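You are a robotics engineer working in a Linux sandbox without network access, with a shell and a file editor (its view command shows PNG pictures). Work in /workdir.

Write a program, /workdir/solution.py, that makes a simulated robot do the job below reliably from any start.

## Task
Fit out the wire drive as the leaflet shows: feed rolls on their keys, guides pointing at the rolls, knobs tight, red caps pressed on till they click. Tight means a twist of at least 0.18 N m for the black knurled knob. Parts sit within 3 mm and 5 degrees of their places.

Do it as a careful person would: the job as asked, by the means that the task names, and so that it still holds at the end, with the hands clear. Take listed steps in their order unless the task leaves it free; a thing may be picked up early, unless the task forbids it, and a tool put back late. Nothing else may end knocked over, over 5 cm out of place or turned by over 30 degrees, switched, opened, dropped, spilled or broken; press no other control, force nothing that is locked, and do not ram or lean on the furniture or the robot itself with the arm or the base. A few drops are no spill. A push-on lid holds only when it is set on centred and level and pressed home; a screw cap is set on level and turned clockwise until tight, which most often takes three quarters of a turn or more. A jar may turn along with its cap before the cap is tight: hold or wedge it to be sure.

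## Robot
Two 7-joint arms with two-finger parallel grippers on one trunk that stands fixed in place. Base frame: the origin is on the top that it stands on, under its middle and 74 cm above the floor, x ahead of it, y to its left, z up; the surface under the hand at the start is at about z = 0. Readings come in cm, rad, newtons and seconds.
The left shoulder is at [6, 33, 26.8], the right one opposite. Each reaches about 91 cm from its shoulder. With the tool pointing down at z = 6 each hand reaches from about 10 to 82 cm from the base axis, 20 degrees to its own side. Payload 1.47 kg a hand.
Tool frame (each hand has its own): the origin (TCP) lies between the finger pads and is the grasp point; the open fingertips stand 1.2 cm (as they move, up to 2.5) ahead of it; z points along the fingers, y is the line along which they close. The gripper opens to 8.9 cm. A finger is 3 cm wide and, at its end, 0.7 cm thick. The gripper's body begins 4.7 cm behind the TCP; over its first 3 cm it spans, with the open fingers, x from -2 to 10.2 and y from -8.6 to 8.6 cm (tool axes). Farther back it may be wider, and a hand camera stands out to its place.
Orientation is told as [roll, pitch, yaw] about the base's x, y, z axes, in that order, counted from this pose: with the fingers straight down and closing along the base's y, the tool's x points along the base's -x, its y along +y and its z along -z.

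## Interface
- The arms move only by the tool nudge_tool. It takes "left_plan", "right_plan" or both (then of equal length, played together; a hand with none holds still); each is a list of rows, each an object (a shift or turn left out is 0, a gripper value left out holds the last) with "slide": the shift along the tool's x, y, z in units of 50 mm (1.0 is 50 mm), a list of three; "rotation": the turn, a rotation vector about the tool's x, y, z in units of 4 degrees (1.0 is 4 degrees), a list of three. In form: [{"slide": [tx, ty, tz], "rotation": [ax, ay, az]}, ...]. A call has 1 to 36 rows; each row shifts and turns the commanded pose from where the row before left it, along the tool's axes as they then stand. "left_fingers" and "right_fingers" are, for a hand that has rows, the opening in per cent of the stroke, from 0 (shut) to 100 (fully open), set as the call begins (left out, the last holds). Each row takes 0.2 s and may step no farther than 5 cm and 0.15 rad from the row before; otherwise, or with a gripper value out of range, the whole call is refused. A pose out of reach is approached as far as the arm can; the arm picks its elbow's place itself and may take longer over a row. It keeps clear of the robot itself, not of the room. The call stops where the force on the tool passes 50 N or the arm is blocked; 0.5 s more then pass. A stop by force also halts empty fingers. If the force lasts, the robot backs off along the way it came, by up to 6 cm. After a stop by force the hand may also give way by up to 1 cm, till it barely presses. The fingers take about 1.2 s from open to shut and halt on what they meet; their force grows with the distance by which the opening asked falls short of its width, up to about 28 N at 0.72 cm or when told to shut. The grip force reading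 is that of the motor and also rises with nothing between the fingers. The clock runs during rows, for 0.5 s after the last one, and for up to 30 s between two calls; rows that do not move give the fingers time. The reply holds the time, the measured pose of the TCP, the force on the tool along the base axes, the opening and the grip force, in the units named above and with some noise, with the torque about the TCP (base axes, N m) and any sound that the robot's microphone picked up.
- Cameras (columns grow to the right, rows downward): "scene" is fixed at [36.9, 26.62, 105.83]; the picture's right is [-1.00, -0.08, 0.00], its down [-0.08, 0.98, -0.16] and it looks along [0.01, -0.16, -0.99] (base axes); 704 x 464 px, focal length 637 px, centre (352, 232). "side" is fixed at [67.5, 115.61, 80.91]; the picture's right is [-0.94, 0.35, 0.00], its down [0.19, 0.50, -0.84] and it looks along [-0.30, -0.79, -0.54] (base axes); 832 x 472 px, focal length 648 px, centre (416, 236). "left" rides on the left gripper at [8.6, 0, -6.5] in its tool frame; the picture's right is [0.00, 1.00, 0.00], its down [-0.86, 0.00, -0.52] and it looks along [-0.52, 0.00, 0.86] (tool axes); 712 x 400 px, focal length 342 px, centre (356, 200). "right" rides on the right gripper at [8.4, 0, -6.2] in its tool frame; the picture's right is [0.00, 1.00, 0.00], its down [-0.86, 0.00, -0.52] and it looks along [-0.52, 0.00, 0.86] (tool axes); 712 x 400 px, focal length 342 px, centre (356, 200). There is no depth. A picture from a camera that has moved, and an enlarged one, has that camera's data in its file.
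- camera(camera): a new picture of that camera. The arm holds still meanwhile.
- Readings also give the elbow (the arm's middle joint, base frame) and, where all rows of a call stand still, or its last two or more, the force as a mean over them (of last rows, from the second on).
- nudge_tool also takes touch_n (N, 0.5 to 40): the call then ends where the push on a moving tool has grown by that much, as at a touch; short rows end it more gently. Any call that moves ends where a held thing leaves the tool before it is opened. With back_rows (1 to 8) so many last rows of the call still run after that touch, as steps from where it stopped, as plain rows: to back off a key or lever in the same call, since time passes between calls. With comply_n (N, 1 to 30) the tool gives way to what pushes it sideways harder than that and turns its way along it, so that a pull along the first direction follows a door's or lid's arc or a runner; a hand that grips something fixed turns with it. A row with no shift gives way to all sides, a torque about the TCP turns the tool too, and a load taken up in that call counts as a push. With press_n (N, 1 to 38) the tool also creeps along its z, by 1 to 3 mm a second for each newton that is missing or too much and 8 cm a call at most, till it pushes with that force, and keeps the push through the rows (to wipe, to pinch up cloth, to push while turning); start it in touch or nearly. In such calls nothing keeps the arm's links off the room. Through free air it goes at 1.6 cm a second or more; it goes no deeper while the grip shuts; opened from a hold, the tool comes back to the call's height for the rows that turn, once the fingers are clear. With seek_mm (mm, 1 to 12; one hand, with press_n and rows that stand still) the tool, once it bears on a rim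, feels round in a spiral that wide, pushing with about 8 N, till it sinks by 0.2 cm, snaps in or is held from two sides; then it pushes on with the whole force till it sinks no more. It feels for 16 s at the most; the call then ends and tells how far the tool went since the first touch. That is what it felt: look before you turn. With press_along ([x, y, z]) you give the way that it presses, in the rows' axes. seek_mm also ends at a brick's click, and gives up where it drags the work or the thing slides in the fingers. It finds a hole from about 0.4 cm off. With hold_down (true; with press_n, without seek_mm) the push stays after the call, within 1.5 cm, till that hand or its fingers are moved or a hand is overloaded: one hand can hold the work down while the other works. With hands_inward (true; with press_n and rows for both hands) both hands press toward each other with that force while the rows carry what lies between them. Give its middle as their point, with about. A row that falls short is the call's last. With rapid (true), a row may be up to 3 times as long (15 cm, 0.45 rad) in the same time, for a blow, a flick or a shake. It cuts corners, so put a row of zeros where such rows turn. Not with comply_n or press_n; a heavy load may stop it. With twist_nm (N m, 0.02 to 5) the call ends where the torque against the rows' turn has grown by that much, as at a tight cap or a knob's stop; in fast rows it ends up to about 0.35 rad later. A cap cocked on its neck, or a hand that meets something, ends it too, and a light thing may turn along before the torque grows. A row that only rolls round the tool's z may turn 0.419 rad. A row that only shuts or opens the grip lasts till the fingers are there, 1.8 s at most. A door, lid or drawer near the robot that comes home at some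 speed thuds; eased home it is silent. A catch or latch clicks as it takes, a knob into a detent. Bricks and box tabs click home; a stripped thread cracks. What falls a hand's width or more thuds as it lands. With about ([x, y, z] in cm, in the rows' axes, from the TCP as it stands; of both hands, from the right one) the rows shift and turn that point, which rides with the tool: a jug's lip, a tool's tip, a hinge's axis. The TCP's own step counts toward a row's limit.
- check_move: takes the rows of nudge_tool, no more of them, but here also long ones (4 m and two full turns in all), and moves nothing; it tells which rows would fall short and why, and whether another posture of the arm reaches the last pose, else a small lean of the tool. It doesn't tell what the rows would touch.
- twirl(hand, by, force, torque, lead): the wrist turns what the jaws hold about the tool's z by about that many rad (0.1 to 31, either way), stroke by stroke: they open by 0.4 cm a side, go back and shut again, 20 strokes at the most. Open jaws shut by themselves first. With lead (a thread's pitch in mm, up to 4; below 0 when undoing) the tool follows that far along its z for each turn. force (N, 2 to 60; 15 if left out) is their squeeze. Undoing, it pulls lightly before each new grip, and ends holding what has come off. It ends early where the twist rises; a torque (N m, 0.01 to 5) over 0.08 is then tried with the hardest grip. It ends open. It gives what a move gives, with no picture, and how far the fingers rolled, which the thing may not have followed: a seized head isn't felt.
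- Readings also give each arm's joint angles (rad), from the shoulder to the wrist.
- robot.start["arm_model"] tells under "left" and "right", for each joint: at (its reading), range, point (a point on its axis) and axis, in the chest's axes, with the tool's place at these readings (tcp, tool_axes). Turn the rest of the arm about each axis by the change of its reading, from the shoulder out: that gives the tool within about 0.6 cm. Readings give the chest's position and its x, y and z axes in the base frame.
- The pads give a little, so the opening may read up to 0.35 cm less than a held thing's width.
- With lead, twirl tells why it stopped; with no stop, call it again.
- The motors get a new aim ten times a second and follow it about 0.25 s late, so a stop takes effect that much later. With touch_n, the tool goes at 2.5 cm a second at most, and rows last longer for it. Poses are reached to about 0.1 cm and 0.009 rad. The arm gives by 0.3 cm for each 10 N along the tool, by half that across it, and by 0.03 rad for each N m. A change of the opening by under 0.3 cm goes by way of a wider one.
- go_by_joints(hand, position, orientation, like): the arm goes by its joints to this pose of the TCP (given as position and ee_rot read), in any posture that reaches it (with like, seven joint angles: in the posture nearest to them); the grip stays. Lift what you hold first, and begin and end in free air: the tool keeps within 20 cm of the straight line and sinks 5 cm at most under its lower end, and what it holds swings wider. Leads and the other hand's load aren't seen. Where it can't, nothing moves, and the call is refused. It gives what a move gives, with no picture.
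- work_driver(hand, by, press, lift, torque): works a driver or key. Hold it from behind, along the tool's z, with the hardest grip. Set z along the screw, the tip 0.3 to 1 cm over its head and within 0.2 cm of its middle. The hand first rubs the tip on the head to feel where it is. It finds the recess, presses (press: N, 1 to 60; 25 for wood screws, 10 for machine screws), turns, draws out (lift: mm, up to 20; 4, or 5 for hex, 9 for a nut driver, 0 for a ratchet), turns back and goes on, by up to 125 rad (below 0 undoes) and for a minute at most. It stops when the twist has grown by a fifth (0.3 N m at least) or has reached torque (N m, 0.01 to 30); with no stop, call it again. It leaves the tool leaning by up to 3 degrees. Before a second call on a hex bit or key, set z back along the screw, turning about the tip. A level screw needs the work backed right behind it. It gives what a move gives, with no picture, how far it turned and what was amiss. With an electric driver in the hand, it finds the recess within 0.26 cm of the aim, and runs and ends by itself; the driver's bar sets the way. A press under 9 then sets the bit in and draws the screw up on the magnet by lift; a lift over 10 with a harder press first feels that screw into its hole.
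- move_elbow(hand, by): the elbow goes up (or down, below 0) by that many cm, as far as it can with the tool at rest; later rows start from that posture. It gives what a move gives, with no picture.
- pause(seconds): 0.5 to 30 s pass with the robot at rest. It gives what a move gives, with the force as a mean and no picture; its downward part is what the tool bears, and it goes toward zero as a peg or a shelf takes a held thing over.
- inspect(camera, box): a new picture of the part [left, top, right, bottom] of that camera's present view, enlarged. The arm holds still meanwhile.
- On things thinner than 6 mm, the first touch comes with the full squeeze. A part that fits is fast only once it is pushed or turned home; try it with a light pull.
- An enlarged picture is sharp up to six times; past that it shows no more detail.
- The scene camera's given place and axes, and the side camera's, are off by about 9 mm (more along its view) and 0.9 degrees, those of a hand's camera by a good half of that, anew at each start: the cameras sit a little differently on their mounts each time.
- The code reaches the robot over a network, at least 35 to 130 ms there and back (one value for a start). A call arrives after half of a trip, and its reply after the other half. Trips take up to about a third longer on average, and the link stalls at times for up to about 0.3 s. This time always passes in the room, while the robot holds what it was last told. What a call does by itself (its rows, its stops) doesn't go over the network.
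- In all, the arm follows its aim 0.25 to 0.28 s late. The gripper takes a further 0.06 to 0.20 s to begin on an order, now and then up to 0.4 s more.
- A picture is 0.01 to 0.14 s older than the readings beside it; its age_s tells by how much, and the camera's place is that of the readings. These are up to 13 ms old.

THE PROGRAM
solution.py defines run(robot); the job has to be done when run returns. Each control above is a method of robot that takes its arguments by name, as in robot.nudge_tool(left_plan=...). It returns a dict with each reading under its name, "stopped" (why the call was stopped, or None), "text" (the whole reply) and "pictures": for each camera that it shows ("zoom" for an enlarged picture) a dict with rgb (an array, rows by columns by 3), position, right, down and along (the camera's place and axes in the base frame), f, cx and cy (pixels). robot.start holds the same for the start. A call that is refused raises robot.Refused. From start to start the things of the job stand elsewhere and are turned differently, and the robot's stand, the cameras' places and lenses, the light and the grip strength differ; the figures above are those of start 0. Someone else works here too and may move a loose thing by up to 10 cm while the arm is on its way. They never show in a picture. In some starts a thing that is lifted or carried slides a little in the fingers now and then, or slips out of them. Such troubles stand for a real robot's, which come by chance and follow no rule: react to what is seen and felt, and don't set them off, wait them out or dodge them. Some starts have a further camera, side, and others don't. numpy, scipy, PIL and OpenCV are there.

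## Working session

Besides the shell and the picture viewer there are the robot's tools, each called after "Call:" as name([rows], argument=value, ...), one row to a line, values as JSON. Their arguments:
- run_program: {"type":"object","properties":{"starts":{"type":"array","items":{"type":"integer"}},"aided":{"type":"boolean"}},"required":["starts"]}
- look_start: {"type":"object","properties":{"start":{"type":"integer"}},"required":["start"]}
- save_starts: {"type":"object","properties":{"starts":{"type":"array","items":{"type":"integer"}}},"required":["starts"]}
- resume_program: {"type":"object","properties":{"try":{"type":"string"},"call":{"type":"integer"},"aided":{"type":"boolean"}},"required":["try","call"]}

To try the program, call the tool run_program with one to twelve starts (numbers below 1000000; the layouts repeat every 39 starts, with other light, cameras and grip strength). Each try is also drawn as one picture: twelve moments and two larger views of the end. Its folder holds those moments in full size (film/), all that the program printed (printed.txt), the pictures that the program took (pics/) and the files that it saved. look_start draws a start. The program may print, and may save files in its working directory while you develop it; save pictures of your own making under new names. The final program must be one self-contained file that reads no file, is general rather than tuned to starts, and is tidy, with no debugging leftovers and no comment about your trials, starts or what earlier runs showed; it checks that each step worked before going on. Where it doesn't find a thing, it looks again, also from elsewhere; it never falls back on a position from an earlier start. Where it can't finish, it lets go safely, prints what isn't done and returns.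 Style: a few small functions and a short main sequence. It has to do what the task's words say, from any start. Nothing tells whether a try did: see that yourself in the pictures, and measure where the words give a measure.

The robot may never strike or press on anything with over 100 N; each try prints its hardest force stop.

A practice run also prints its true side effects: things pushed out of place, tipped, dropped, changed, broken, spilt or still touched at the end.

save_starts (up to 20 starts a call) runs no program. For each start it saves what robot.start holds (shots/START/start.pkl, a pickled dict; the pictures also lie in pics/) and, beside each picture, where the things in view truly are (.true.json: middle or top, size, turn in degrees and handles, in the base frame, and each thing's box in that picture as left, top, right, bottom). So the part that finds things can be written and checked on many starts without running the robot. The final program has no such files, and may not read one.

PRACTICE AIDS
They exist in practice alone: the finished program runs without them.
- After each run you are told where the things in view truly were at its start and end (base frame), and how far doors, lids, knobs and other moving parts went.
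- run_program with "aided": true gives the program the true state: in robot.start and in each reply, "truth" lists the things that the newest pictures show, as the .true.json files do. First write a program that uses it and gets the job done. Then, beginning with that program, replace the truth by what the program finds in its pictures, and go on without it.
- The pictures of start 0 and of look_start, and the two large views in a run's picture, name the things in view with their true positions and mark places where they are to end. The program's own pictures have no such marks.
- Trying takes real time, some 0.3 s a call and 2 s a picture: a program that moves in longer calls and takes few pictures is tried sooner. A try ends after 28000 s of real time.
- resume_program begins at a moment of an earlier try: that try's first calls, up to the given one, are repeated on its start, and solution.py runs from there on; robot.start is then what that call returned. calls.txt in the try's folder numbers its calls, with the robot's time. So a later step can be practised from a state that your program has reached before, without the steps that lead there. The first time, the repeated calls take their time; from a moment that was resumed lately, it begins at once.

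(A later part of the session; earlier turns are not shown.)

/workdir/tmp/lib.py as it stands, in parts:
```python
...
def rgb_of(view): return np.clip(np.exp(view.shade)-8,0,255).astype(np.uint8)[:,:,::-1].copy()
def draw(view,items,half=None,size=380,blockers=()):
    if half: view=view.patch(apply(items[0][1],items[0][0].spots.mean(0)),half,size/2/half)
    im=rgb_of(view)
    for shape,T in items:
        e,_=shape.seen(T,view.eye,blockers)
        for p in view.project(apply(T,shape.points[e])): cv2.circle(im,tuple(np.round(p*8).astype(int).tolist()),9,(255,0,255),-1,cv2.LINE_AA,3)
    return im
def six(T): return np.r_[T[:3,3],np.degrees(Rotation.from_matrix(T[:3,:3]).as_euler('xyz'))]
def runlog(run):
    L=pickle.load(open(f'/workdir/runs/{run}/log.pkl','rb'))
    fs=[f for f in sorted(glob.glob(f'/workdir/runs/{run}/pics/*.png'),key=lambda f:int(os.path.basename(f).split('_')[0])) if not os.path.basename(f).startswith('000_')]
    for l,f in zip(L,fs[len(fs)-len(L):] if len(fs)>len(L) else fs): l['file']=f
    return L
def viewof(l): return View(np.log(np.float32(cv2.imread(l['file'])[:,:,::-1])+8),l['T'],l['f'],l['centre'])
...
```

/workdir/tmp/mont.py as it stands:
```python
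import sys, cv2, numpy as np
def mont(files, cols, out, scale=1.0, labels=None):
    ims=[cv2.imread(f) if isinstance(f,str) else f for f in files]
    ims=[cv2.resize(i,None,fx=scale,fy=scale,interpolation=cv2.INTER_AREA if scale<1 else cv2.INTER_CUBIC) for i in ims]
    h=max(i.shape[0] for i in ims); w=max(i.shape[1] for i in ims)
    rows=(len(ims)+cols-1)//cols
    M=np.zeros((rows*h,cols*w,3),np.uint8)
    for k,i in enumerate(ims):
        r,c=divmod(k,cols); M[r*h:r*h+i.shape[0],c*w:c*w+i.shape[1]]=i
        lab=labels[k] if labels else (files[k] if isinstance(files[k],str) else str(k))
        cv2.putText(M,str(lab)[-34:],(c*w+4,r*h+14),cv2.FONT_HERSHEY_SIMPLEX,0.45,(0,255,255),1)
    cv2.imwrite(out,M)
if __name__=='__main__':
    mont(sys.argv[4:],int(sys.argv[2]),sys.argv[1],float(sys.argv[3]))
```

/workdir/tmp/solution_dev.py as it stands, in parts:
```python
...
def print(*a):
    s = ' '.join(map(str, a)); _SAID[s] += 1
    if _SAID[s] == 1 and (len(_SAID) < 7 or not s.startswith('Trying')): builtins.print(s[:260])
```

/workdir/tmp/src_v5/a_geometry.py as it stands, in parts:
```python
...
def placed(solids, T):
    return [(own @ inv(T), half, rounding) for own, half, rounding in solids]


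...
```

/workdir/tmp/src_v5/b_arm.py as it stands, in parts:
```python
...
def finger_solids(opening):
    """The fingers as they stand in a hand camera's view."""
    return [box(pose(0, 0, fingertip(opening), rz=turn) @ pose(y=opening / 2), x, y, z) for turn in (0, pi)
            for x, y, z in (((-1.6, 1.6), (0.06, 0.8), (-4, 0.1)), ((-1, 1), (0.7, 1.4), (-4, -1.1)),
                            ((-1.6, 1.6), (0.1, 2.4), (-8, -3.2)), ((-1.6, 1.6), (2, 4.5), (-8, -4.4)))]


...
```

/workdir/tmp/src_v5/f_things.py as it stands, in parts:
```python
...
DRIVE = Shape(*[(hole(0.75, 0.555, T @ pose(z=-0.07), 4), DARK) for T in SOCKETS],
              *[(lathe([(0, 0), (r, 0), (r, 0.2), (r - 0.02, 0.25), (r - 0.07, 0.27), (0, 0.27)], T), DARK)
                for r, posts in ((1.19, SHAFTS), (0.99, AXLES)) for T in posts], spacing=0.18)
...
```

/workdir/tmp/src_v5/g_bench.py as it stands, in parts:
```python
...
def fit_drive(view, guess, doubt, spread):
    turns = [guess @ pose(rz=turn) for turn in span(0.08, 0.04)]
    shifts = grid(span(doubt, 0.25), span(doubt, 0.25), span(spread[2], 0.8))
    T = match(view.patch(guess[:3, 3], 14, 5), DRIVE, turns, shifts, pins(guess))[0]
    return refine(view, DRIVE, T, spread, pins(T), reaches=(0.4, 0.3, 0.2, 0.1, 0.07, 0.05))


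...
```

Call:
run_program(starts=[64,39,3,4,6,7,9,21,22,23,24,26], aided=true)

```text
start 64: the program ran to its end; ended at 2181 s after 1046 calls; force stops 0; side effects: none; picture: runs/026_start64/film.png
truly, at the start (base frame, cm): silver feed roll middle [17.9, -18.0, 0.6], turned -18.0 degrees; black pressure roll middle [38.9, -13.0, 0.6], turned -116.0 degrees; silver feed roll middle [30.9, 6.3, 0.6], turned 66.0 degrees; black pressure roll middle [26.2, -6.6, 0.6], turned -61.0 degrees; yellow bridge middle [10.2, -16.5, 0.5], turned 95.0 degrees; green inlet guide middle [36.0, -32.2, 1.8], turned -107.0 degrees; white double guide middle [39.0, -48.2, 1.8], turned 7.0 degrees; brass outlet guide middle [34.5, -44.0, 2.0], turned 0.0 degrees; black knurled knob middle [15.7, -32.0, 1.3], turned 143.0 degrees; red axle cap middle [40.7, -23.4, 0.8], turned -51.0 degrees; black knurled knob middle [16.8, -49.6, 1.3], turned 42.0 degrees; red axle cap middle [28.3, -33.9, 0.8], turned -71.0 degrees; leaflet middle [55.9, -33.5, 13.3], turned -84.0 degrees
truly, at the end (base frame, cm): silver feed roll middle [24.6, -23.4, 8.7], turned -117.0 degrees; black pressure roll middle [28.4, -23.4, 8.7], turned -73.0 degrees; silver feed roll middle [24.6, -16.6, 8.7], turned 179.0 degrees; black pressure roll middle [28.4, -16.6, 8.7], turned -166.0 degrees; yellow bridge middle [10.2, -16.5, 0.5], turned 95.0 degrees; green inlet guide middle [26.5, -12.6, 8.6], turned -90.0 degrees; white double guide middle [26.5, -20.0, 8.6], turned 90.0 degrees; brass outlet guide middle [26.5, -26.8, 8.6], turned 90.0 degrees; black knurled knob middle [15.7, -32.0, 1.3], turned 143.0 degrees; red axle cap middle [40.7, -23.4, 0.8], turned -51.0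 degrees; black knurled knob middle [24.6, -16.6, 10.6], turned -27.0 degrees; red axle cap middle [28.3, -33.9, 0.8], turned -71.0 degrees
Trying again: the knob is not where it was seen.
Trying again: the knob lies where the hands cannot get at it.
Stopped: the knob could not be fitted. Not fitted: knob, bridge, cap, cap.
cpu 901 pictures 394 calls 1040

start 39: the program ran to its end; ended at 1003 s after 425 calls; force stops 0; side effects: none; picture: runs/026_start39/film.png
truly, at the start (base frame, cm): silver feed roll middle [33.3, 35.2, 0.6], turned 143.0 degrees; black pressure roll middle [46.7, 25.5, 0.6], turned -168.0 degrees; silver feed roll middle [42.2, 35.3, 0.6], turned 86.0 degrees; black pressure roll middle [58.0, 29.3, 0.6], turned -54.0 degrees; yellow bridge middle [26.6, 26.4, 0.5], turned -156.0 degrees; green inlet guide middle [30.9, -0.9, 1.8], turned 163.0 degrees; white double guide middle [33.8, -8.0, 1.8], turned -144.0 degrees; brass outlet guide middle [10.3, 2.4, 1.8], turned 40.0 degrees; black knurled knob middle [13.3, 15.2, 1.3], turned -151.0 degrees; red axle cap middle [13.2, -0.7, 0.8], turned -137.0 degrees; black knurled knob middle [21.3, 9.6, 1.3], turned -8.0 degrees; red axle cap middle [16.7, -17.8, 0.8], turned -129.0 degrees; leaflet middle [60.4, 3.7, 13.3], turned -135.0 degrees
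truly, at the end (base frame, cm): silver feed roll middle [33.9, 20.4, 8.7], turned 135.0 degrees; black pressure roll middle [36.6, 17.7, 8.7], turned -122.0 degrees; silver feed roll middle [29.1, 15.6, 8.7], turned -166.0 degrees; black pressure roll middle [31.8, 12.9, 8.7], turned -78.0 degrees; yellow bridge middle [34.2, 15.3, 9.8], turned -135.0 degrees; green inlet guide middle [38.1, 21.9, 8.6], turned -135.0 degrees; white double guide middle [32.9, 16.6, 8.6], turned -135.0 degrees; brass outlet guide middle [26.7, 10.4, 8.6], turned -135.0 degrees; black knurled knob middle [33.9, 20.4, 10.6], turned 42.0 degrees; red axle cap middle [36.6, 17.7, 11.2], turned 161.0 degrees; black knurled knob middle [29.1, 15.6, 10.6], turned -89.0 degrees; red axle cap middle [31.8, 12.9, 11.1], turned 21.0 degrees
Trying again: the left arm did not arrive (stopped (left hand): the held thing left the tool; the commanded pose is now the measured one).
Trying again: the knob is not where it was seen.
The drive is fitted out.
cpu 99 pictures 105 calls 421

start 3: the program ran to its end; ended at 1010 s after 442 calls; force stops 0; side effects: none; picture: runs/026_start3/film.png
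truly, at the start (base frame, cm): silver feed roll middle [14.1, 0.1, 0.6], turned 49.0 degrees; black pressure roll middle [30.1, -1.1, 0.6], turned 65.0 degrees; silver feed roll middle [18.5, -10.8, 0.6], turned 20.0 degrees; black pressure roll middle [16.4, 6.6, 0.6], turned -64.0 degrees; yellow bridge middle [7.6, -7.4, 0.5], turned 104.0 degrees; green inlet guide middle [49.4, -22.7, 2.0], turned 45.0 degrees; white double guide middle [63.7, -23.9, 1.8], turned -75.0 degrees; brass outlet guide middle [55.5, -27.9, 2.0], turned 45.0 degrees; black knurled knob middle [44.0, -35.4, 1.3], turned 51.0 degrees; red axle cap middle [46.5, -19.1, 0.8], turned 21.0 degrees; black knurled knob middle [54.0, -42.5, 1.3], turned -151.0 degrees; red axle cap middle [51.9, -32.2, 0.8], turned 86.0 degrees; leaflet middle [52.7, 3.7, 13.3], turned -53.0 degrees
truly, at the end (base frame, cm): silver feed roll middle [33.9, -20.4, 8.7], turned -76.0 degrees; black pressure roll middle [36.6, -17.7, 8.7], turned 0.0 degrees; silver feed roll middle [29.1, -15.6, 8.7], turned -136.0 degrees; black pressure roll middle [31.8, -12.9, 8.7], turned -120.0 degrees; yellow bridge middle [34.2, -15.3, 9.8], turned 135.0 degrees; green inlet guide middle [27.6, -11.4, 8.6], turned -45.0 degrees; white double guide middle [32.8, -16.6, 8.6], turned -45.0 degrees; brass outlet guide middle [37.7, -21.4, 8.6], turned 135.0 degrees; black knurled knob middle [29.1, -15.6, 10.6], turned 69.0 degrees; red axle cap middle [31.8, -12.9, 11.1], turned -114.0 degrees; black knurled knob middle [33.9, -20.4, 10.6], turned -175.0 degrees; red axle cap middle [36.6, -17.7, 11.1], turned 116.0 degrees
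Trying again: the knob is not where it was seen.
Trying again: the knob lies where the hands cannot get at it.
The drive is fitted out.
cpu 118 pictures 111 calls 442

start 4: the program ran to its end; ended at 66 s after 44 calls; force stops 0; side effects: none; picture: runs/026_start4/film.png
truly, at the start (base frame, cm): silver feed roll middle [36.3, 41.2, 0.6], turned -180.0 degrees; black pressure roll middle [43.5, 36.9, 0.6], turned 6.0 degrees; silver feed roll middle [31.9, 53.3, 0.6], turned -158.0 degrees; black pressure roll middle [50.7, 39.2, 0.6], turned -160.0 degrees; yellow bridge middle [19.1, 37.6, 0.5], turned -88.0 degrees; green inlet guide middle [30.1, 8.1, 1.8], turned -110.0 degrees; white double guide middle [34.9, -0.5, 1.8], turned -150.0 degrees; brass outlet guide middle [27.8, -6.1, 1.8], turned 167.0 degrees; black knurled knob middle [10.4, 20.5, 1.3], turned 18.0 degrees; red axle cap middle [19.0, 13.5, 0.8], turned 163.0 degrees; black knurled knob middle [13.8, -6.1, 1.3], turned 6.0 degrees; red axle cap middle [9.5, 13.8, 0.8], turned 122.0 degrees; leaflet middle [62.1, 10.3, 13.3], turned -140.0 degrees
truly, at the end (base frame, cm): silver feed roll middle [36.3, 41.2, 0.6], turned -180.0 degrees; black pressure roll middle [43.5, 36.9, 0.6], turned 6.0 degrees; silver feed roll middle [31.9, 53.3, 0.6], turned -158.0 degrees; black pressure roll middle [50.7, 39.2, 0.6], turned -160.0 degrees; yellow bridge middle [19.1, 37.6, 0.5], turned -88.0 degrees; green inlet guide middle [30.1, 8.1, 1.8], turned -110.0 degrees; white double guide middle [34.9, -0.5, 1.8], turned -150.0 degrees; brass outlet guide middle [27.8, -6.1, 1.8], turned 167.0 degrees; black knurled knob middle [10.4, 20.5, 1.3], turned 18.0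 degrees; red axle cap middle [19.0, 13.5, 0.8], turned 163.0 degrees; black knurled knob middle [13.8, -6.1, 1.3], turned 6.0 degrees; red axle cap middle [9.5, 13.8, 0.8], turned 122.0 degrees
Stopped: the right hand did not arrive (out of reach). Not fitted: feed roll, feed roll, pressure roll, pressure roll, green guide, white guide, brass guide, knob, knob, bridge, cap, cap.
cpu 16 pictures 8 calls 39

start 6: the program ran to its end; ended at 963 s after 404 calls; force stops 0; side effects: none; picture: runs/026_start6/film.png
truly, at the start (base frame, cm): silver feed roll middle [43.3, 29.5, 0.6], turned 3.0 degrees; black pressure roll middle [46.7, 16.1, 0.6], turned -6.0 degrees; silver feed roll middle [50.1, 35.2, 0.6], turned -176.0 degrees; black pressure roll middle [53.2, 25.5, 0.6], turned 39.0 degrees; yellow bridge middle [37.1, 36.3, 0.5], turned -36.0 degrees; green inlet guide middle [24.0, 7.0, 1.8], turned -160.0 degrees; white double guide middle [23.7, -2.5, 2.0], turned -45.0 degrees; brass outlet guide middle [21.6, -6.0, 2.0], turned -45.0 degrees; black knurled knob middle [21.6, 31.5, 1.3], turned -98.0 degrees; red axle cap middle [19.8, 15.5, 0.8], turned 102.0 degrees; black knurled knob middle [21.5, 20.2, 1.3], turned 146.0 degrees; red axle cap middle [33.0, 1.2, 0.8], turned 74.0 degrees; leaflet middle [58.9, 5.7, 13.3], turned -140.0 degrees
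truly, at the end (base frame, cm): silver feed roll middle [29.1, 15.5, 8.7], turned -163.0 degrees; black pressure roll middle [31.8, 12.9, 8.7], turned -65.0 degrees; silver feed roll middle [33.9, 20.4, 8.7], turned 135.0 degrees; black pressure roll middle [36.6, 17.7, 8.7], turned 40.0 degrees; yellow bridge middle [34.2, 15.3, 9.8], turned 45.0 degrees; green inlet guide middle [38.1, 21.8, 8.6], turned -135.0 degrees; white double guide middle [32.9, 16.6, 8.6], turned -135.0 degrees; brass outlet guide middle [28.1, 11.8, 8.6], turned 45.0 degrees; black knurled knob middle [29.1, 15.6, 10.6], turned -34.0 degrees; red axle cap middle [31.8, 12.9, 11.1], turned -169.0 degrees; black knurled knob middle [33.9, 20.4, 10.6], turned 53.0 degrees; red axle cap middle [36.6, 17.7, 11.1], turned 179.0 degrees
The drive is fitted out.
cpu 113 pictures 87 calls 400

start 7: the program ran to its end; ended at 1077 s after 524 calls; force stops 0; side effects: none; picture: runs/026_start7/film.png
truly, at the start (base frame, cm): silver feed roll middle [35.2, -4.7, 0.6], turned -74.0 degrees; black pressure roll middle [49.8, -9.1, 0.6], turned 95.0 degrees; silver feed roll middle [38.1, 11.5, 0.6], turned -13.0 degrees; black pressure roll middle [18.5, 14.6, 0.6], turned 89.0 degrees; yellow bridge middle [17.6, 0.3, 0.5], turned 153.0 degrees; green inlet guide middle [44.2, -29.1, 1.8], turned -26.0 degrees; white double guide middle [42.6, -39.7, 1.8], turned -35.0 degrees; brass outlet guide middle [39.5, -44.0, 2.0], turned 0.0 degrees; black knurled knob middle [19.4, -27.9, 1.3], turned -23.0 degrees; red axle cap middle [43.2, -35.1, 0.8], turned 107.0 degrees; black knurled knob middle [13.0, -43.3, 1.3], turned -88.0 degrees; red axle cap middle [28.9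, -36.0, 0.8], turned -59.0 degrees; leaflet middle [64.5, -19.0, 13.3], turned -94.0 degrees
truly, at the end (base frame, cm): 
Trying again: the right hand did not arrive (stopped in row 4 (right hand): the held thing left the tool; the commanded pose is now the measured one).
Trying again: the right arm did not arrive (stopped (right hand): the held thing left the tool; the commanded pose is now the measured one).
Trying again: the right hand did not arrive (stopped in row 2 (right hand): the held thing left the tool; the commanded pose is now the measured one).
Stopped: the knob could not be fitted. Not fitted: knob, bridge, cap, cap.
cpu 207 pictures 121 calls 521

start 9: the program ran to its end; ended at 1173 s after 452 calls; force stops 0; side effects: none; picture: runs/026_start9/film.png
truly, at the start (base frame, cm): silver feed roll middle [17.4, -15.6, 0.6], turned 79.0 degrees; black pressure roll middle [13.2, -0.5, 0.6], turned -120.0 degrees; silver feed roll middle [-1.2, -13.8, 0.6], turned -30.0 degrees; black pressure roll middle [6.6, 10.1, 0.6], turned -173.0 degrees; yellow bridge middle [20.8, 13.2, 0.5], turned 168.0 degrees; green inlet guide middle [39.0, -13.2, 0.7], turned -124.0 degrees; white double guide middle [44.9, -18.7, 2.0], turned 45.0 degrees; brass outlet guide middle [35.0, -28.9, 1.8], turned -79.0 degrees; black knurled knob middle [31.5, -23.5, 1.3], turned 62.0 degrees; red axle cap middle [37.2, -10.1, 0.8], turned 153.0 degrees; black knurled knob middle [24.6, -32.7, 1.3], turned 124.0 degrees; red axle cap middle [44.8, -27.7, 0.8], turned -74.0 degrees; leaflet middle [53.4, 5.0, 13.3], turned -59.0 degrees
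truly, at the end (base frame, cm): silver feed roll middle [22.1, -8.5, 8.7], turned -136.0 degrees; black pressure roll middle [24.8, -5.8, 8.7], turned -88.0 degrees; silver feed roll middle [26.9, -13.3, 8.7], turned -73.0 degrees; black pressure roll middle [29.6, -10.6, 8.7], turned 155.0 degrees; yellow bridge middle [27.1, -8.2, 9.8], turned 135.0 degrees; green inlet guide middle [20.6, -4.3, 8.6], turned -45.0 degrees; white double guide middle [25.8, -9.5, 8.6], turned -45.0 degrees; brass outlet guide middle [30.6, -14.4, 8.6], turned 135.0 degrees; black knurled knob middle [26.9, -13.3, 10.6], turned 45.0 degrees; red axle cap middle [24.7, -5.8, 11.1], turned 108.0 degrees; black knurled knob middle [22.1, -8.5, 10.6], turned -74.0 degrees; red axle cap middle [29.6, -10.6, 11.1], turned -44.0 degrees
Trying again: the fingers did not get the pressure roll.
The drive is fitted out.
cpu 276 pictures 107 calls 451

start 21: the program ran to its end; ended at 57 s after 30 calls; force stops 0; side effects: none; picture: runs/026_start21/film.png
truly, at the start (base frame, cm): silver feed roll middle [32.6, -2.0, 0.6], turned 161.0 degrees; black pressure roll middle [44.1, -19.4, 0.6], turned -126.0 degrees; silver feed roll middle [16.7, -1.9, 0.6], turned 35.0 degrees; black pressure roll middle [29.0, -9.9, 0.6], turned -17.0 degrees; yellow bridge middle [42.0, -4.4, 0.5], turned -53.0 degrees; green inlet guide middle [42.2, -40.1, 1.8], turned 162.0 degrees; white double guide middle [42.7, -52.6, 1.8], turned 58.0 degrees; brass outlet guide middle [35.7, -49.1, 1.8], turned -15.0 degrees; black knurled knob middle [24.0, -27.9, 1.3], turned -10.0 degrees; red axle cap middle [21.3, -32.4, 0.8], turned -23.0 degrees; black knurled knob middle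 [15.3, -49.8, 1.3], turned 78.0 degrees; red axle cap middle [26.4, -44.7, 0.8], turned -20.0 degrees; leaflet middle [63.7, -33.0, 13.3], turned -94.0 degrees
truly, at the end (base frame, cm): silver feed roll middle [32.6, -2.0, 0.6], turned 161.0 degrees; black pressure roll middle [44.1, -19.4, 0.6], turned -126.0 degrees; silver feed roll middle [16.7, -1.9, 0.6], turned 35.0 degrees; black pressure roll middle [29.0, -9.9, 0.6], turned -17.0 degrees; yellow bridge middle [42.0, -4.4, 0.5], turned -53.0 degrees; green inlet guide middle [42.2, -40.1, 1.8], turned 162.0 degrees; white double guide middle [42.7, -52.6, 1.8], turned 58.0 degrees; brass outlet guide middle [35.7, -49.1, 1.8], turned -15.0 degrees; black knurled knob middle [24.0, -27.9, 1.3], turned -10.0 degrees; red axle cap middle [21.3, -32.4, 0.8], turned -23.0 degrees; black knurled knob middle [15.3, -49.8, 1.3], turned 78.0 degrees; red axle cap middle [26.4, -44.7, 0.8], turned -20.0 degrees
Stopped: the left camera has not seen enough of the drive. Not fitted: feed roll, feed roll, pressure roll, pressure roll, green guide, white guide, brass guide, knob, knob, bridge, cap, cap.
cpu 14 pictures 7 calls 30

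start 22: the program ran to its end; ended at 2526 s after 773 calls; force stops 0; side effects: none; picture: runs/026_start22/film.png
truly, at the start (base frame, cm): silver feed roll middle [15.9, -19.7, 0.6], turned 132.0 degrees; black pressure roll middle [38.5, -4.3, 0.6], turned -130.0 degrees; silver feed roll middle [8.8, 2.0, 0.6], turned 123.0 degrees; black pressure roll middle [26.5, -1.1, 0.6], turned -110.0 degrees; yellow bridge middle [29.1, 15.7, 0.5], turned -36.0 degrees; green inlet guide middle [35.9, -25.2, 1.8], turned 128.0 degrees; white double guide middle [29.8, -36.6, 1.8], turned 18.0 degrees; brass outlet guide middle [44.4, -36.5, 1.8], turned 97.0 degrees; black knurled knob middle [9.7, -19.7, 1.3], turned -94.0 degrees; red axle cap middle [36.1, -31.3, 0.8], turned -27.0 degrees; black knurled knob middle [23.8, -37.1, 1.3], turned -171.0 degrees; red axle cap middle [27.2, -42.5, 0.8], turned 26.0 degrees; leaflet middle [58.5, -27.9, 13.3], turned -92.0 degrees
truly, at the end (base frame, cm): silver feed roll middle [24.6, -23.4, 8.7], turned -118.0 degrees; black pressure roll middle [28.4, -23.4, 8.7], turned -113.0 degrees; silver feed roll middle [24.6, -16.6, 8.7], turned 180.0 degrees; black pressure roll middle [28.4, -16.6, 8.7], turned -106.0 degrees; yellow bridge middle [29.1, 15.7, 0.5], turned -36.0 degrees; green inlet guide middle [26.5, -12.6, 8.6], turned -90.0 degrees; white double guide middle [26.5, -20.0, 8.6], turned 90.0 degrees; brass outlet guide middle [26.5, -26.8, 8.6], turned 90.0 degrees; black knurled knob middle [24.6, -23.4, 11.1], turned 79.0 degrees; red axle cap middle [36.1, -31.3, 0.8], turned -27.0 degrees; black knurled knob middle [24.6, -16.6, 10.6], turned 79.0 degrees; red axle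 cap middle [27.2, -42.5, 0.8], turned 26.0 degrees
Trying again: the fingers did not get the pressure roll.
Trying again: the knob did not screw down.
Trying again: the right hand did not arrive (stopped in row 3 (right hand): the force on the tool changed by as much as was asked; the commanded pose now lies on the row's line, as far along as the tool got).
Trying again: the right arm did not arrive (stopped (right hand): the held thing left the tool; the commanded pose is now the measured one).
Trying again: the knob lies where the hands cannot get at it.
Trying again: the knob is not where it was seen.
Stopped: the knob could not be fitted. Not fitted: knob, bridge, cap, cap.
cpu 430 pictures 217 calls 761

start 23: the program ran to its end; ended at 1133 s after 464 calls; force stops 0; side effects: none; picture: runs/026_start23/film.png
truly, at the start (base frame, cm): silver feed roll middle [13.9, -24.0, 0.6], turned -153.0 degrees; black pressure roll middle [27.8, -7.0, 0.6], turned -15.0 degrees; silver feed roll middle [16.1, -16.2, 0.6], turned -87.0 degrees; black pressure roll middle [14.6, -2.7, 0.6], turned -79.0 degrees; yellow bridge middle [28.3, -35.4, 0.5], turned -154.0 degrees; green inlet guide middle [40.2, -36.2, 1.8], turned -43.0 degrees; white double guide middle [47.4, -27.8, 1.8], turned 167.0 degrees; brass outlet guide middle [56.3, -48.8, 1.8], turned 73.0 degrees; black knurled knob middle [22.2, -44.4, 1.3], turned -176.0 degrees; red axle cap middle [36.4, -38.7, 0.8], turned -171.0 degrees; black knurled knob middle [35.4, -50.3, 1.3], turned 145.0 degrees; red axle cap middle [43.2, -47.0, 0.8], turned 148.0 degrees; leaflet middle [41.6, 0.8, 13.3], turned -48.0 degrees
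truly, at the end (base frame, cm): silver feed roll middle [34.0, -27.5, 8.7], turned -77.0 degrees; black pressure roll middle [31.8, -20.0, 8.7], turned 45.0 degrees; silver feed roll middle [29.2, -22.6, 8.7], turned -136.0 degrees; black pressure roll middle [36.6, -24.8, 8.7], turned -61.0 degrees; yellow bridge middle [34.2, -22.4, 9.8], turned -45.0 degrees; green inlet guide middle [27.7, -18.4, 8.6], turned -45.0 degrees; white double guide middle [32.8, -23.7, 8.6], turned 135.0 degrees; brass outlet guide middle [37.7, -28.5, 8.6], turned 135.0 degrees; black knurled knob middle [33.9, -27.4, 10.6], turned -56.0 degrees; red axle cap middle [36.6, -24.8, 11.1], turned -156.0 degrees; black knurled knob middle [29.1, -22.6, 10.6], turned 153.0 degrees; red axle cap middle [31.8, -19.9, 11.1], turned -152.0 degrees
Trying again: the left hand did not arrive (out of reach).
The drive is fitted out.
cpu 201 pictures 96 calls 463

start 24: the program ran to its end; ended at 1132 s after 451 calls; force stops 0; side effects: none; picture: runs/026_start24/film.png
truly, at the start (base frame, cm): silver feed roll middle [17.2, -21.9, 0.6], turned -97.0 degrees; black pressure roll middle [15.5, -12.2, 0.6], turned -44.0 degrees; silver feed roll middle [5.9, -18.5, 0.6], turned 175.0 degrees; black pressure roll middle [19.6, -3.3, 0.6], turned -6.0 degrees; yellow bridge middle [30.7, -3.9, 0.5], turned 52.0 degrees; green inlet guide middle [48.8, -27.1, 1.8], turned 60.0 degrees; white double guide middle [56.8, -25.3, 1.8], turned -119.0 degrees; brass outlet guide middle [60.9, -33.3, 1.8], turned -108.0 degrees; black knurled knob middle [49.6, -45.7, 1.3], turned -106.0 degrees; red axle cap middle [38.4, -37.2, 0.8], turned -115.0 degrees; black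 knurled knob middle [25.5, -45.2, 1.3], turned -136.0 degrees; red axle cap middle [38.6, -48.1, 0.8], turned -80.0 degrees; leaflet middle [55.6, -2.8, 13.3], turned -43.0 degrees
truly, at the end (base frame, cm): silver feed roll middle [34.0, -27.4, 8.7], turned -75.0 degrees; black pressure roll middle [36.6, -24.8, 8.7], turned 16.0 degrees; silver feed roll middle [29.1, -22.7, 8.7], turned -136.0 degrees; black pressure roll middle [31.8, -19.9, 8.7], turned -32.0 degrees; yellow bridge middle [34.2, -22.4, 9.8], turned 135.0 degrees; green inlet guide middle [27.6, -18.4, 8.6], turned -45.0 degrees; white double guide middle [32.8, -23.7, 8.6], turned -45.0 degrees; brass outlet guide middle [37.7, -28.5, 8.6], turned 135.0 degrees; black knurled knob middle [29.1, -22.6, 10.6], turned -119.0 degrees; red axle cap middle [36.6, -24.8, 11.1], turned -11.0 degrees; black knurled knob middle [33.9, -27.4, 10.6], turned -10.0 degrees; red axle cap middle [31.8, -19.9, 11.1], turned -95.0 degrees
Trying again: the fingers did not get the feed roll.
The drive is fitted out.
cpu 205 pictures 101 calls 449

start 26: the program ran to its end; ended at 1101 s after 444 calls; force stops 0; side effects: none; picture: runs/026_start26/film.png
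truly, at the start (base frame, cm): silver feed roll middle [31.3, 34.1, 0.6], turned -75.0 degrees; black pressure roll middle [47.9, 24.2, 0.6], turned 176.0 degrees; silver feed roll middle [38.2, 49.5, 0.6], turned 164.0 degrees; black pressure roll middle [51.8, 33.9, 0.6], turned -48.0 degrees; yellow bridge middle [55.5, 41.2, 0.5], turned 133.0 degrees; green inlet guide middle [33.4, 4.5, 1.8], turned 58.0 degrees; white double guide middle [27.5, 11.3, 1.8], turned 179.0 degrees; brass outlet guide middle [21.0, -7.0, 1.8], turned -179.0 degrees; black knurled knob middle [19.0, 27.6, 1.3], turned 62.0 degrees; red axle cap middle [17.3, 19.2, 0.8], turned -136.0 degrees; black knurled knob middle [10.4, 5.6, 1.3], turned -2.0 degrees; red axle cap middle [17.4, 0.7, 0.8], turned -115.0 degrees; leaflet middle [59.8, 7.5, 13.3], turned -133.0 degrees
truly, at the end (base frame, cm): silver feed roll middle [29.1, 22.7, 8.7], turned -167.0 degrees; black pressure roll middle [36.6, 24.8, 8.7], turned -80.0 degrees; silver feed roll middle [33.9, 27.4, 8.7], turned 135.0 degrees; black pressure roll middle [31.8, 20.0, 8.7], turned -61.0 degrees; yellow bridge middle [34.2, 22.3, 9.8], turned 45.0 degrees; green inlet guide middle [38.1, 29.0, 8.6], turned -135.0 degrees; white double guide middle [32.9, 23.7, 8.6], turned -135.0 degrees; brass outlet guide middle [28.0, 18.9, 8.6], turned 45.0 degrees; black knurled knob middle [29.1, 22.6, 10.6], turned -154.0 degrees; red axle cap middle [31.8, 20.0, 11.2], turned 29.0 degrees; black knurled knob middle [33.9, 27.4, 10.6], turned 37.0 degrees; red axle cap middle [36.6, 24.8, 11.1], turned -38.0 degrees
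The drive is fitted out.
cpu 177 pictures 98 calls 443
```

```bash
cd /workdir; cut -c1-210 runs/026_start4/trace.txt | sed 's/  */ /g' | tail -45; echo; cut -c1-190 runs/026_start21/trace.txt | sed 's/  */ /g' | tail -42
```

```text
6 nudge 9.7 [31.93, 26.71, 16.4] [0.003, -0.002, -0.786] [0.4, 0.8, 0.0] 8.86 
7 inspe pic 2
8 go_by 13.2 [40.35, 22.19, 19.06] [0.052, -0.269, -1.49] [-0.4, 1.2, 0.3] 8.86 dq 0.05 
9 go_by 14.9 [35.61, 23.89, 18.09] [-0.089, -0.11, -0.567] [0.0, 0.1, 0.8] 8.86 dq 0.00 
10 go_by 16.6 [30.37, 21.29, 16.33] [0.0, -0.002, 0.269] [-0.5, 0.5, 0.0] 8.86 dq 0.05 
11 nudge 17.4 [30.4, 21.32, 16.35] [0.0, -0.002, 0.265] [0.3, -0.1, 0.5] 8.86 
12 inspe pic 3
13 go_by 20.6 [24.28, 5.37, 45.54] [-0.024, 0.003, 0.234] [0.7, -0.7, 0.3] 8.86 dq 0.08 
14 go_by 22.3 [10.43, -24.0, 60.07] [-0.045, 0.035, 0.218] [0.4, 0.1, 0.4] 8.86 dq 0.02 
15 go_by 25.8 [22.78, 6.75, 45.95] [0.01, -0.028, -2.147] [-0.5, 0.2, 0.5] 8.86 dq 0.07 
16 go_by 29.3 [27.27, 24.63, 16.31] [0.004, 0.004, 1.758] [0.4, 0.6, -0.5] 8.86 dq 0.02 
17 nudge 30.1 [27.27, 24.62, 16.35] [0.002, 0.004, 1.759] [0.1, -0.2, -0.9] 8.86 
18 inspe pic 4
19 go_by 33.5 [32.5, 26.12, 16.4] [0.002, -0.002, 2.358] [0.2, 0.8, 0.2] 8.86 dq 0.01 
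20 nudge 34.2 [32.51, 26.04, 16.39] [0.002, -0.002, 2.356] [0.7, 0.6, -0.3] 8.86 
21 inspe pic 5
22 go_by 37.7 [31.28, 21.46, 16.41] [-0.003, 0.0, -2.882] [-0.6, 0.6, 0.6] 8.86 dq 0.03 
23 nudge 38.4 [31.3, 21.47, 16.39] [-0.001, 0.0, -2.883] [0.2, 0.1, -0.8] 8.86 
24 inspe pic 6
25 go_by 41.9 [37.34, 13.64, 41.47] [0.049, 0.063, -2.854] [0.3, 0.1, -0.2] 8.86 dq 0.02 
26 go_by 43.6 [30.85, -4.54, 60.28] [0.085, 0.089, -2.861] [0.8, 0.3, -0.1] 8.86 dq 0.13 
27 go_by 45.3 [35.21, 17.14, 41.05] [0.019, 0.133, -2.189] [0.7, -0.4, 0.5] 8.86 dq 0.08 
28 go_by 47.1 [27.04, 23.32, 16.21] [-0.002, 0.248, -1.683] [0.4, 0.9, 0.6] 8.86 dq 0.03 
29 nudge 47.8 [27.03, 23.32, 16.16] [-0.002, 0.248, -1.683] [-0.2, -1.0, 1.1] 8.86 
30 inspe pic 7
 # calibration [ 0.201 0.427 -0.104 -0.015 0.004 0.011 -1.543 2.375 -0.001] 0.018 [(0.92), (0.91), (0.95), (0.92), (0.96), (0.9)]
31 go_by 52.9 [39.71, 25.79, 35.8] [0.014, 0.345, -1.718] [0.0, -0.7, -0.1] 8.86 dq 0.03 
32 go_by 54.4 [44.78, 16.6, 52.93] [0.096, 0.424, -1.68] [0.1, -0.5, -1.1] 8.86 dq 0.07 
33 go_by 56.1 [23.82, 13.62, 54.13] [0.29, 0.044, -1.805] [0.8, -0.7, 0.5] 8.86 dq 0.16 
 # REFUSED go_by_joints it found no way there; nothing moved
 # halving [ 1.581 0.536 -0.683 0.414 0.086 2.151 -0.287] [ 2.338 0.472 -1.426 0.4 0.055 2.6 -0.042] [ 6.419 -1.693 60.904 154.617 -1.271 59.592]
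34 go_by 57.5 [14.39, 7.21, 57.6] [0.396, 0.002, -1.937] [0.2, -0.1, -0.6] 8.86 dq 0.20 
 # REFUSED go_by_joints it found no way there; nothing moved
 # halving [ 1.959 0.504 -1.055 0.407 0.07 2.376 -0.165] [ 2.338 0.472 -1.426 0.4 0.055 2.6 -0.042] [ 6.419 -1.693 60.904 154.617 -1.271 59.592]
 # REFUSED go_by_joints it found no way there; nothing moved
 # halving [ 1.959 0.504 -1.055 0.407 0.07 2.376 -0.165] [ 2.149 0.488 -1.241 0.404 0.063 2.488 -0.103] [ 10.21 3.045 59.316 155.458 -0.401 64.321]
35 go_by 58.6 [12.26, 5.22, 58.46] [0.412, 0.004, -1.979] [-0.4, -0.7, -0.2] 8.86 dq 0.12 
 # REFUSED go_by_joints it found no way there; nothing moved
 # halving [ 2.054 0.496 -1.148 0.405 0.067 2.432 -0.134] [ 2.149 0.488 -1.241 0.404 0.063 2.488 -0.103] [ 10.21 3.045 59.316 155.458 -0.401 64.321]
36 nudge {'touch_n': 15} 60.1 [10.94, 3.85, 59.09] [0.423, 0.009, -2.007] [0.0, 0.7, -0.4] 8.86 {'right hand out of reach, approached as far as the arm can': "row 2 (row 2: the arm would meet the robot's body;
37 nudge {'touch_n': 15} 60.9 [10.94, 3.87, 59.06] [0.423, 0.007, -2.007] [0.1, -0.8, -0.2] 8.86 {'right hand out of reach, approached as far as the arm can': "row 1 (row 1: the arm would meet the robot's body
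 # REFUSED go_by_joints it found no way there; nothing moved
 # halving [ 2.1 0.461 -1.058 0.415 -0.038 2.461 -0.068] [ 2.223 0.396 -1.205 0.4 -0.054 2.422 -0.117] [ 11.182 1.466 63.055 155.987 -7.289 67.583]
38 nudge {'touch_n': 15} 64.6 [11.03, 1.28, 62.98] [0.421, 0.127, -1.958] [0.6, 1.0, 0.1] 8.86 
39 go_by 66.4 [-3.13, -28.77, 60.03] [-0.014, -0.059, -0.121] [-0.6, 0.0, 0.2] 8.86 dq 0.10 

1 camer pic 0
2 inspe pic 1
 # drive 0.913
3 go_by 4.8 [14.88, -61.54, 48.04] [0.023, 0.009, -0.02] [0.0, 0.5, 0.5] 8.87 dq 0.02 
4 go_by 6.3 [8.73, -42.71, 60.03] [0.051, 0.018, -0.036] [0.1, 0.6, 0.1] 8.87 dq 0.03 
5 go_by 7.9 [29.15, -22.88, 16.03] [0.002, 0.253, -0.003] [0.2, -0.3, -0.1] 8.86 dq 0.05 
6 nudge 8.7 [29.31, -22.8, 16.11] [-0.002, 0.252, -0.002] [1.2, -1.1, 0.1] 8.86 
7 inspe pic 2
8 go_by 13.8 [39.89, -4.94, 21.09] [-0.002, 0.252, -0.002] [0.2, -0.2, 0.0] 8.86 dq 0.03 
9 go_by 17.1 [29.99, -27.65, 16.26] [0.002, 0.002, 1.04] [-0.1, 0.1, -0.4] 8.86 dq 0.00 
10 nudge 17.9 [29.98, -27.65, 16.27] [0.002, 0.002, 1.04] [0.6, -0.5, 0.0] 8.86 
11 inspe pic 3
12 go_by 22.3 [29.87, -27.53, 32.92] [-0.009, 0.011, 1.04] [-0.7, -0.1, -0.4] 8.86 dq 0.06 
13 go_by 24.7 [21.12, -5.28, 54.94] [0.012, -0.014, 1.04] [-0.1, -0.1, 0.5] 8.86 dq 0.05 
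14 go_by 26.3 [9.68, 23.65, 60.03] [0.04, -0.033, 1.046] [-0.5, -0.2, 0.6] 8.86 dq 0.04 
15 go_by 29.0 [21.01, -5.52, 55.25] [-0.002, -0.019, 2.093] [0.5, -0.2, 0.4] 8.86 dq 0.06 
16 go_by 31.4 [27.81, -28.49, 32.87] [0.016, 0.009, 3.136] [-0.1, 0.0, -0.3] 8.86 dq 0.03 
17 go_by 33.0 [27.86, -28.68, 16.35] [0.0, 0.003, 3.138] [-0.3, 0.7, -0.4] 8.86 dq 0.02 
18 nudge 33.8 [27.89, -28.7, 16.35] [0.0, 0.003, 3.138] [0.3, 0.7, 0.3] 8.86 
19 inspe pic 4
20 go_by 37.3 [30.26, -26.87, 16.29] [0.004, 0.002, -2.096] [0.5, -0.4, -0.6] 8.86 dq 0.01 
21 nudge 38.1 [30.26, -26.89, 16.32] [0.003, 0.002, -2.098] [-0.1, 0.8, 0.3] 8.86 
22 inspe pic 5
23 go_by 43.9 [29.57, -4.7, 46.88] [0.007, -0.028, 1.819] [0.3, -0.4, 0.1] 8.86 dq 0.04 
24 go_by 47.5 [12.76, 25.55, 60.12] [0.021, 0.058, -0.553] [0.1, 0.1, 0.0] 8.86 dq 0.02 
25 go_by 49.0 [30.35, -3.35, 44.81] [0.204, 0.03, -0.731] [0.4, -0.9, -0.4] 8.86 dq 0.05 
26 go_by 50.6 [29.95, -23.94, 16.3] [0.004, 0.007, -1.049] [0.2, -0.1, 0.3] 8.86 dq 0.02 
27 nudge 51.4 [29.96, -23.99, 16.28] [0.003, 0.005, -1.047] [0.0, -0.4, 0.2] 8.86 
28 inspe pic 6
29 go_by 55.0 [46.31, 15.62, 44.77] [0.206, 0.019, -0.126] [-0.1, -0.3, 0.6] 8.86 dq 0.05 
30 go_by 56.5 [15.6, 35.84, 60.02] [0.014, 0.052, 0.654] [0.9, 0.0, 0.3] 8.86 dq 0.01 
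```

```bash
cd /workdir; export OMP_NUM_THREADS=1; cat > tmp/t23.py <<'E'
from lib import *
L=runlog('026_start21'); ims=[]
for l in L[2:]:
    v=viewof(l); v.blockers=placed(finger_solids(l['opening']),l['tool'])
    f=fit_drive(v,l['drive'],3,(1,1,1.6,0.05,0.05,0.1)); print(l['k'],f.support,six(f.pose),six(l['drive']))
    ims.append(cv2.resize(draw(v,[(DRIVE,f.pose)]),(534,300)))
ims.append(cv2.resize(rgb_of(viewof(L[1])),(534,300)))
cv2.imwrite('tmp/o.png',np.vstack([np.hstack(ims[:3]),np.hstack(ims[3:6])]))
E
python3 tmp/t23.py
```

```text
2 0.8364116094986808 [ 31.25  -24.719   6.511   0.772   0.169 -89.279] [ 27.543 -25.812   7.8     0.      0.    -90.246]
3 0.9305555555555556 [ 31.325 -24.757   6.456  -0.582  -0.015 -89.19 ] [ 27.543 -25.812   7.8     0.      0.    -90.246]
4 0.38765432098765434 [ 30.489 -25.042   6.034   0.031   2.252 -95.142] [ 27.543 -25.812   7.8     0.      0.    -90.246]
5 0.32054794520547947 [ 27.996 -24.927   6.935  -1.917   1.33  -88.494] [ 27.543 -25.812   7.8     0.      0.    -90.246]
6 0.3932291666666667 [ 30.692 -24.13    9.107   1.341   0.392 -88.759] [ 27.543 -25.812   7.8     0.      0.    -90.246]
```

View /workdir/tmp/o.png

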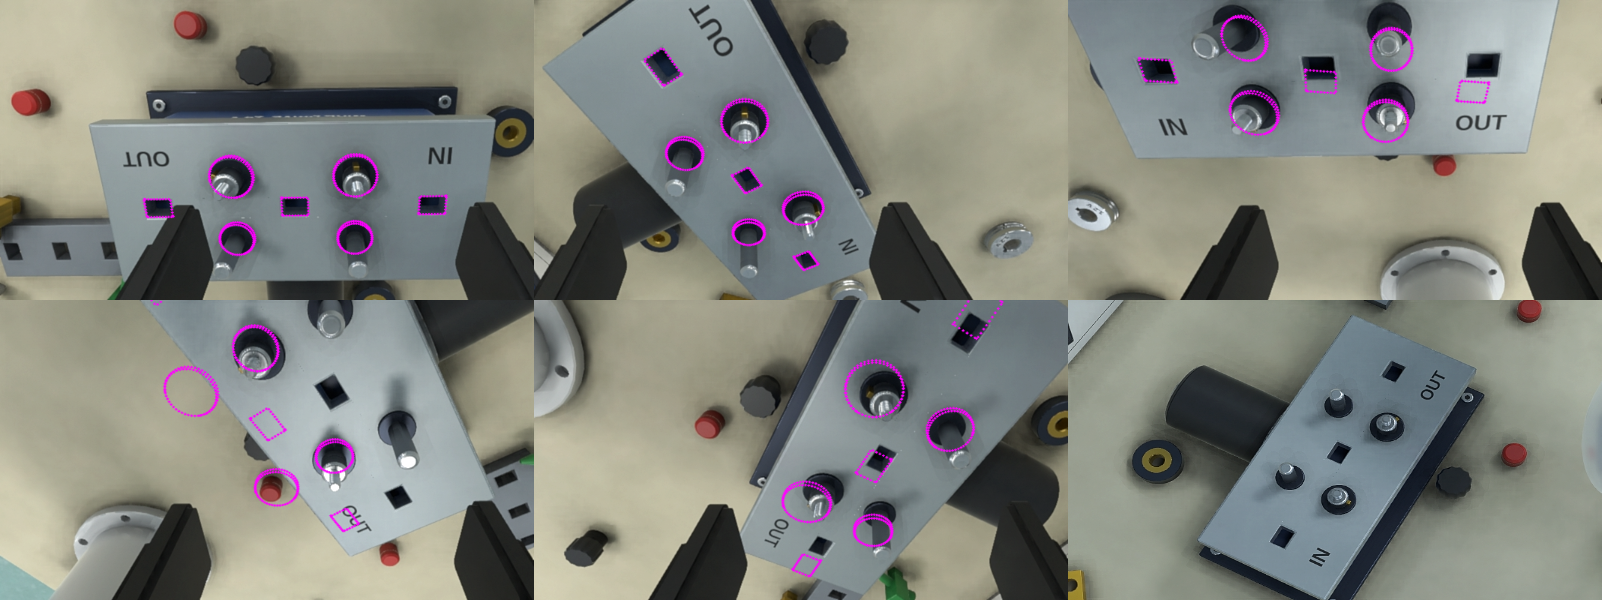

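```bash
cd /workdir; grep -n "#" runs/026_start7/trace.txt | grep -v "held\|slid\|lowered\|seated\|found" | sed -n '/===== 7/,$p' | cut -c1-230 | sed 's/  */ /g' | head -70
```

```text
347: # ===== 7 knob
348: # plan right 5.386 [ 19.418 -27.908 3.895 180. 0. -30. ] [-3.4 -1.9 1.48 0. 0. 30. ]
358: # measured 0.843 [ 19.442 -27.95 0. 0. 0. 0. ] was [ 19.418 -27.908 0. 0. 0. 0. ] ['true', [19.4, -27.9, 1.3], -23.0, 0]
367: # halving [ 1.124 -0.712 -0.39 2.405 2.095 -0.844 -0.694] [ 1.17 -0.72 -0.457 2.494 1.256 -0.18 0.389] [ 48.995 -12.778 45.331 -104.517 18.578 -54.253]
381: # sought [-0.017 -0.01 0.501 0.315 0.546 -0.817]
383: # twirled [ 0.016 0.076 0.251 -0.194 1.038 -81.144]
385: # twirled [ 0.054 0.061 -0.098 0.701 0.985 -81.372]
387: # twirled [-0.094 -0.03 -0.17 0.494 -0.748 37.684]
391: # ===== 8 knob
392: # plan right 9.624 [ 13.619 -44.556 3.29 180. -45.264 120. ] [-26. 2. -7.8 0. 0. 129.476]
401: # measured 0.744 [ 12.976 -43.269 0. 0. 0. 0. ] was [ 12.893 -43.298 0. 0. 0. 0. ] ['true', [13.0, -43.3, 1.3], -88.0, 0]
416: # plan right 15.878 [ 47.457 -45.896 2.732 180. -59.679 75. ] [-26. 2. -5.2 180. 0. 143.682]
424: # measured 0.973 [ 47.826 -44.831 2.6 180. 0. 0. ] was [ 47.77 -44.727 2.6 180. 0. 0. ] ['true', [47.8, -44.8, 1.3], 1.0, 180]
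444: # plan right 15.285 [ 34.363 5.043 2.732 180. -59.679 128.424] [ -32. -10. -5.2 -180. 0. 155.517]
450: # measured 0.907 [ 33.673 5.881 2.6 180. 0. 53.424] was [ 33.611 5.991 2.6 180. 0. 53.424] ['true', [33.7, 5.9, 1.3], 54.0, 180]
468: # plan right 15.319 [ 22.569 11.272 2.732 180. -59.679 140.259] [-26. 4. -5.2 180. 0. 147.394]
474: # measured 0.955 [ 21.724 12.004 2.6 180. 0. 65.259] was [ 21.638 12.045 2.6 180. 0. 65.259] ['true', [21.7, 12.0, 1.3], 66.0, 180]
491: # plan right 15.314 [ 36.423 5.085 2.732 180. -59.679 132.136] [ -32. -10. -5.2 -180. 0. 174.537]
497: # measured 0.917 [ 35.639 5.865 2.6 180. 0. 57.136] was [ 35.611 5.982 2.6 180. 0. 57.136] None
515: # plan right 15.333 [ 22.77 11.617 2.732 -180. -59.679 159.279] [-26. 4. -5.2 180. 0. 144.703]
521: # measured 0.963 [ 21.781 12.001 2.6 180. 0. 84.279] was [ 21.638 12.045 2.6 180. 0. 84.279] None
539: # plan right 15.298 [ 36.38 5.048 2.732 180. -59.679 129.445] [-32. -10. -5.2 180. 0. 157.999]
545: # measured 0.945 [ 35.68 5.957 2.6 180. 0. 54.445] was [ 35.611 5.982 2.6 180. 0. 54.445] ['true', [35.7, 6.0, 1.3], 55.0, 180]
560: # plan right 15.837 [ 25.546 10.266 2.732 -180. -59.679 150. ] [ -26. 8. -5.2 -180. 0. -116.966]
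568: # measured 0.991 [ 24.523 10.838 2.6 180. 0. 0. ] was [ 24.498 10.872 2.6 180. 0. 0. ] ['true', [24.5, 10.9, 1.3], 61.0, 180]
577: # halving [0.927 0.601 0.01 1.679 0.095 1.556 0.057] [ 1.281 0.87 -0.059 1.402 -0.713 1.637 2.474] [ 38.254 8.071 7.989 180. -59.679 -57.224]
591: # plan right 15.581 [ 38.955 6.982 2.732 180. -59.679 -57.224] [ -32. -8. -5.2 -180. 0. -53.778]
597: # measured 0.944 [ 39.579 6.05 2.6 180. 0. 152.776] was [ 39.611 5.964 2.6 180. 0. 152.776] None
617: # plan right 15.711 [ 22.434 11.911 2.732 180. -59.679 5.964] [-26. 6. -5.2 180. -0. -69.242]
620: # halving [ 1.571 0.368 0.07 2.269 -1.347 1.115 2.574] [ 1.659 0.417 0.045 2.252 -1.3 1.131 2.614] [ 18.399 11.489 6.405 180. -59.679 5.964]
625: # measured 0.981 [ 23.482 12.036 2.6 -180. 0. -144.036] was [ 23.638 12.036 2.6 -180. 0. -144.036] None
643: # plan right 15.475 [ 36.417 6.173 2.732 180. -59.679 -9.5 ] [-32. -8. -5.2 180. 0. -56.3]
649: # measured 0.991 [ 37.534 5.99 2.6 -180. 0. -159.5 ] was [ 37.611 5.973 2.6 -180. 0. -159.5 ] ['true', [37.6, 6.0, 1.3], -91.0, 180]
667: # plan right 15.569 [ 22.43 11.964 2.732 180. -59.679 3.442] [-26. 6. -5.2 180. 0. -70.381]
673: # measured 0.944 [ 23.545 12.095 2.6 -180. 0. -146.558] was [ 23.638 12.036 2.6 -180. 0. -146.558] ['true', [23.6, 12.1, 1.3], -77.0, 180]
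```

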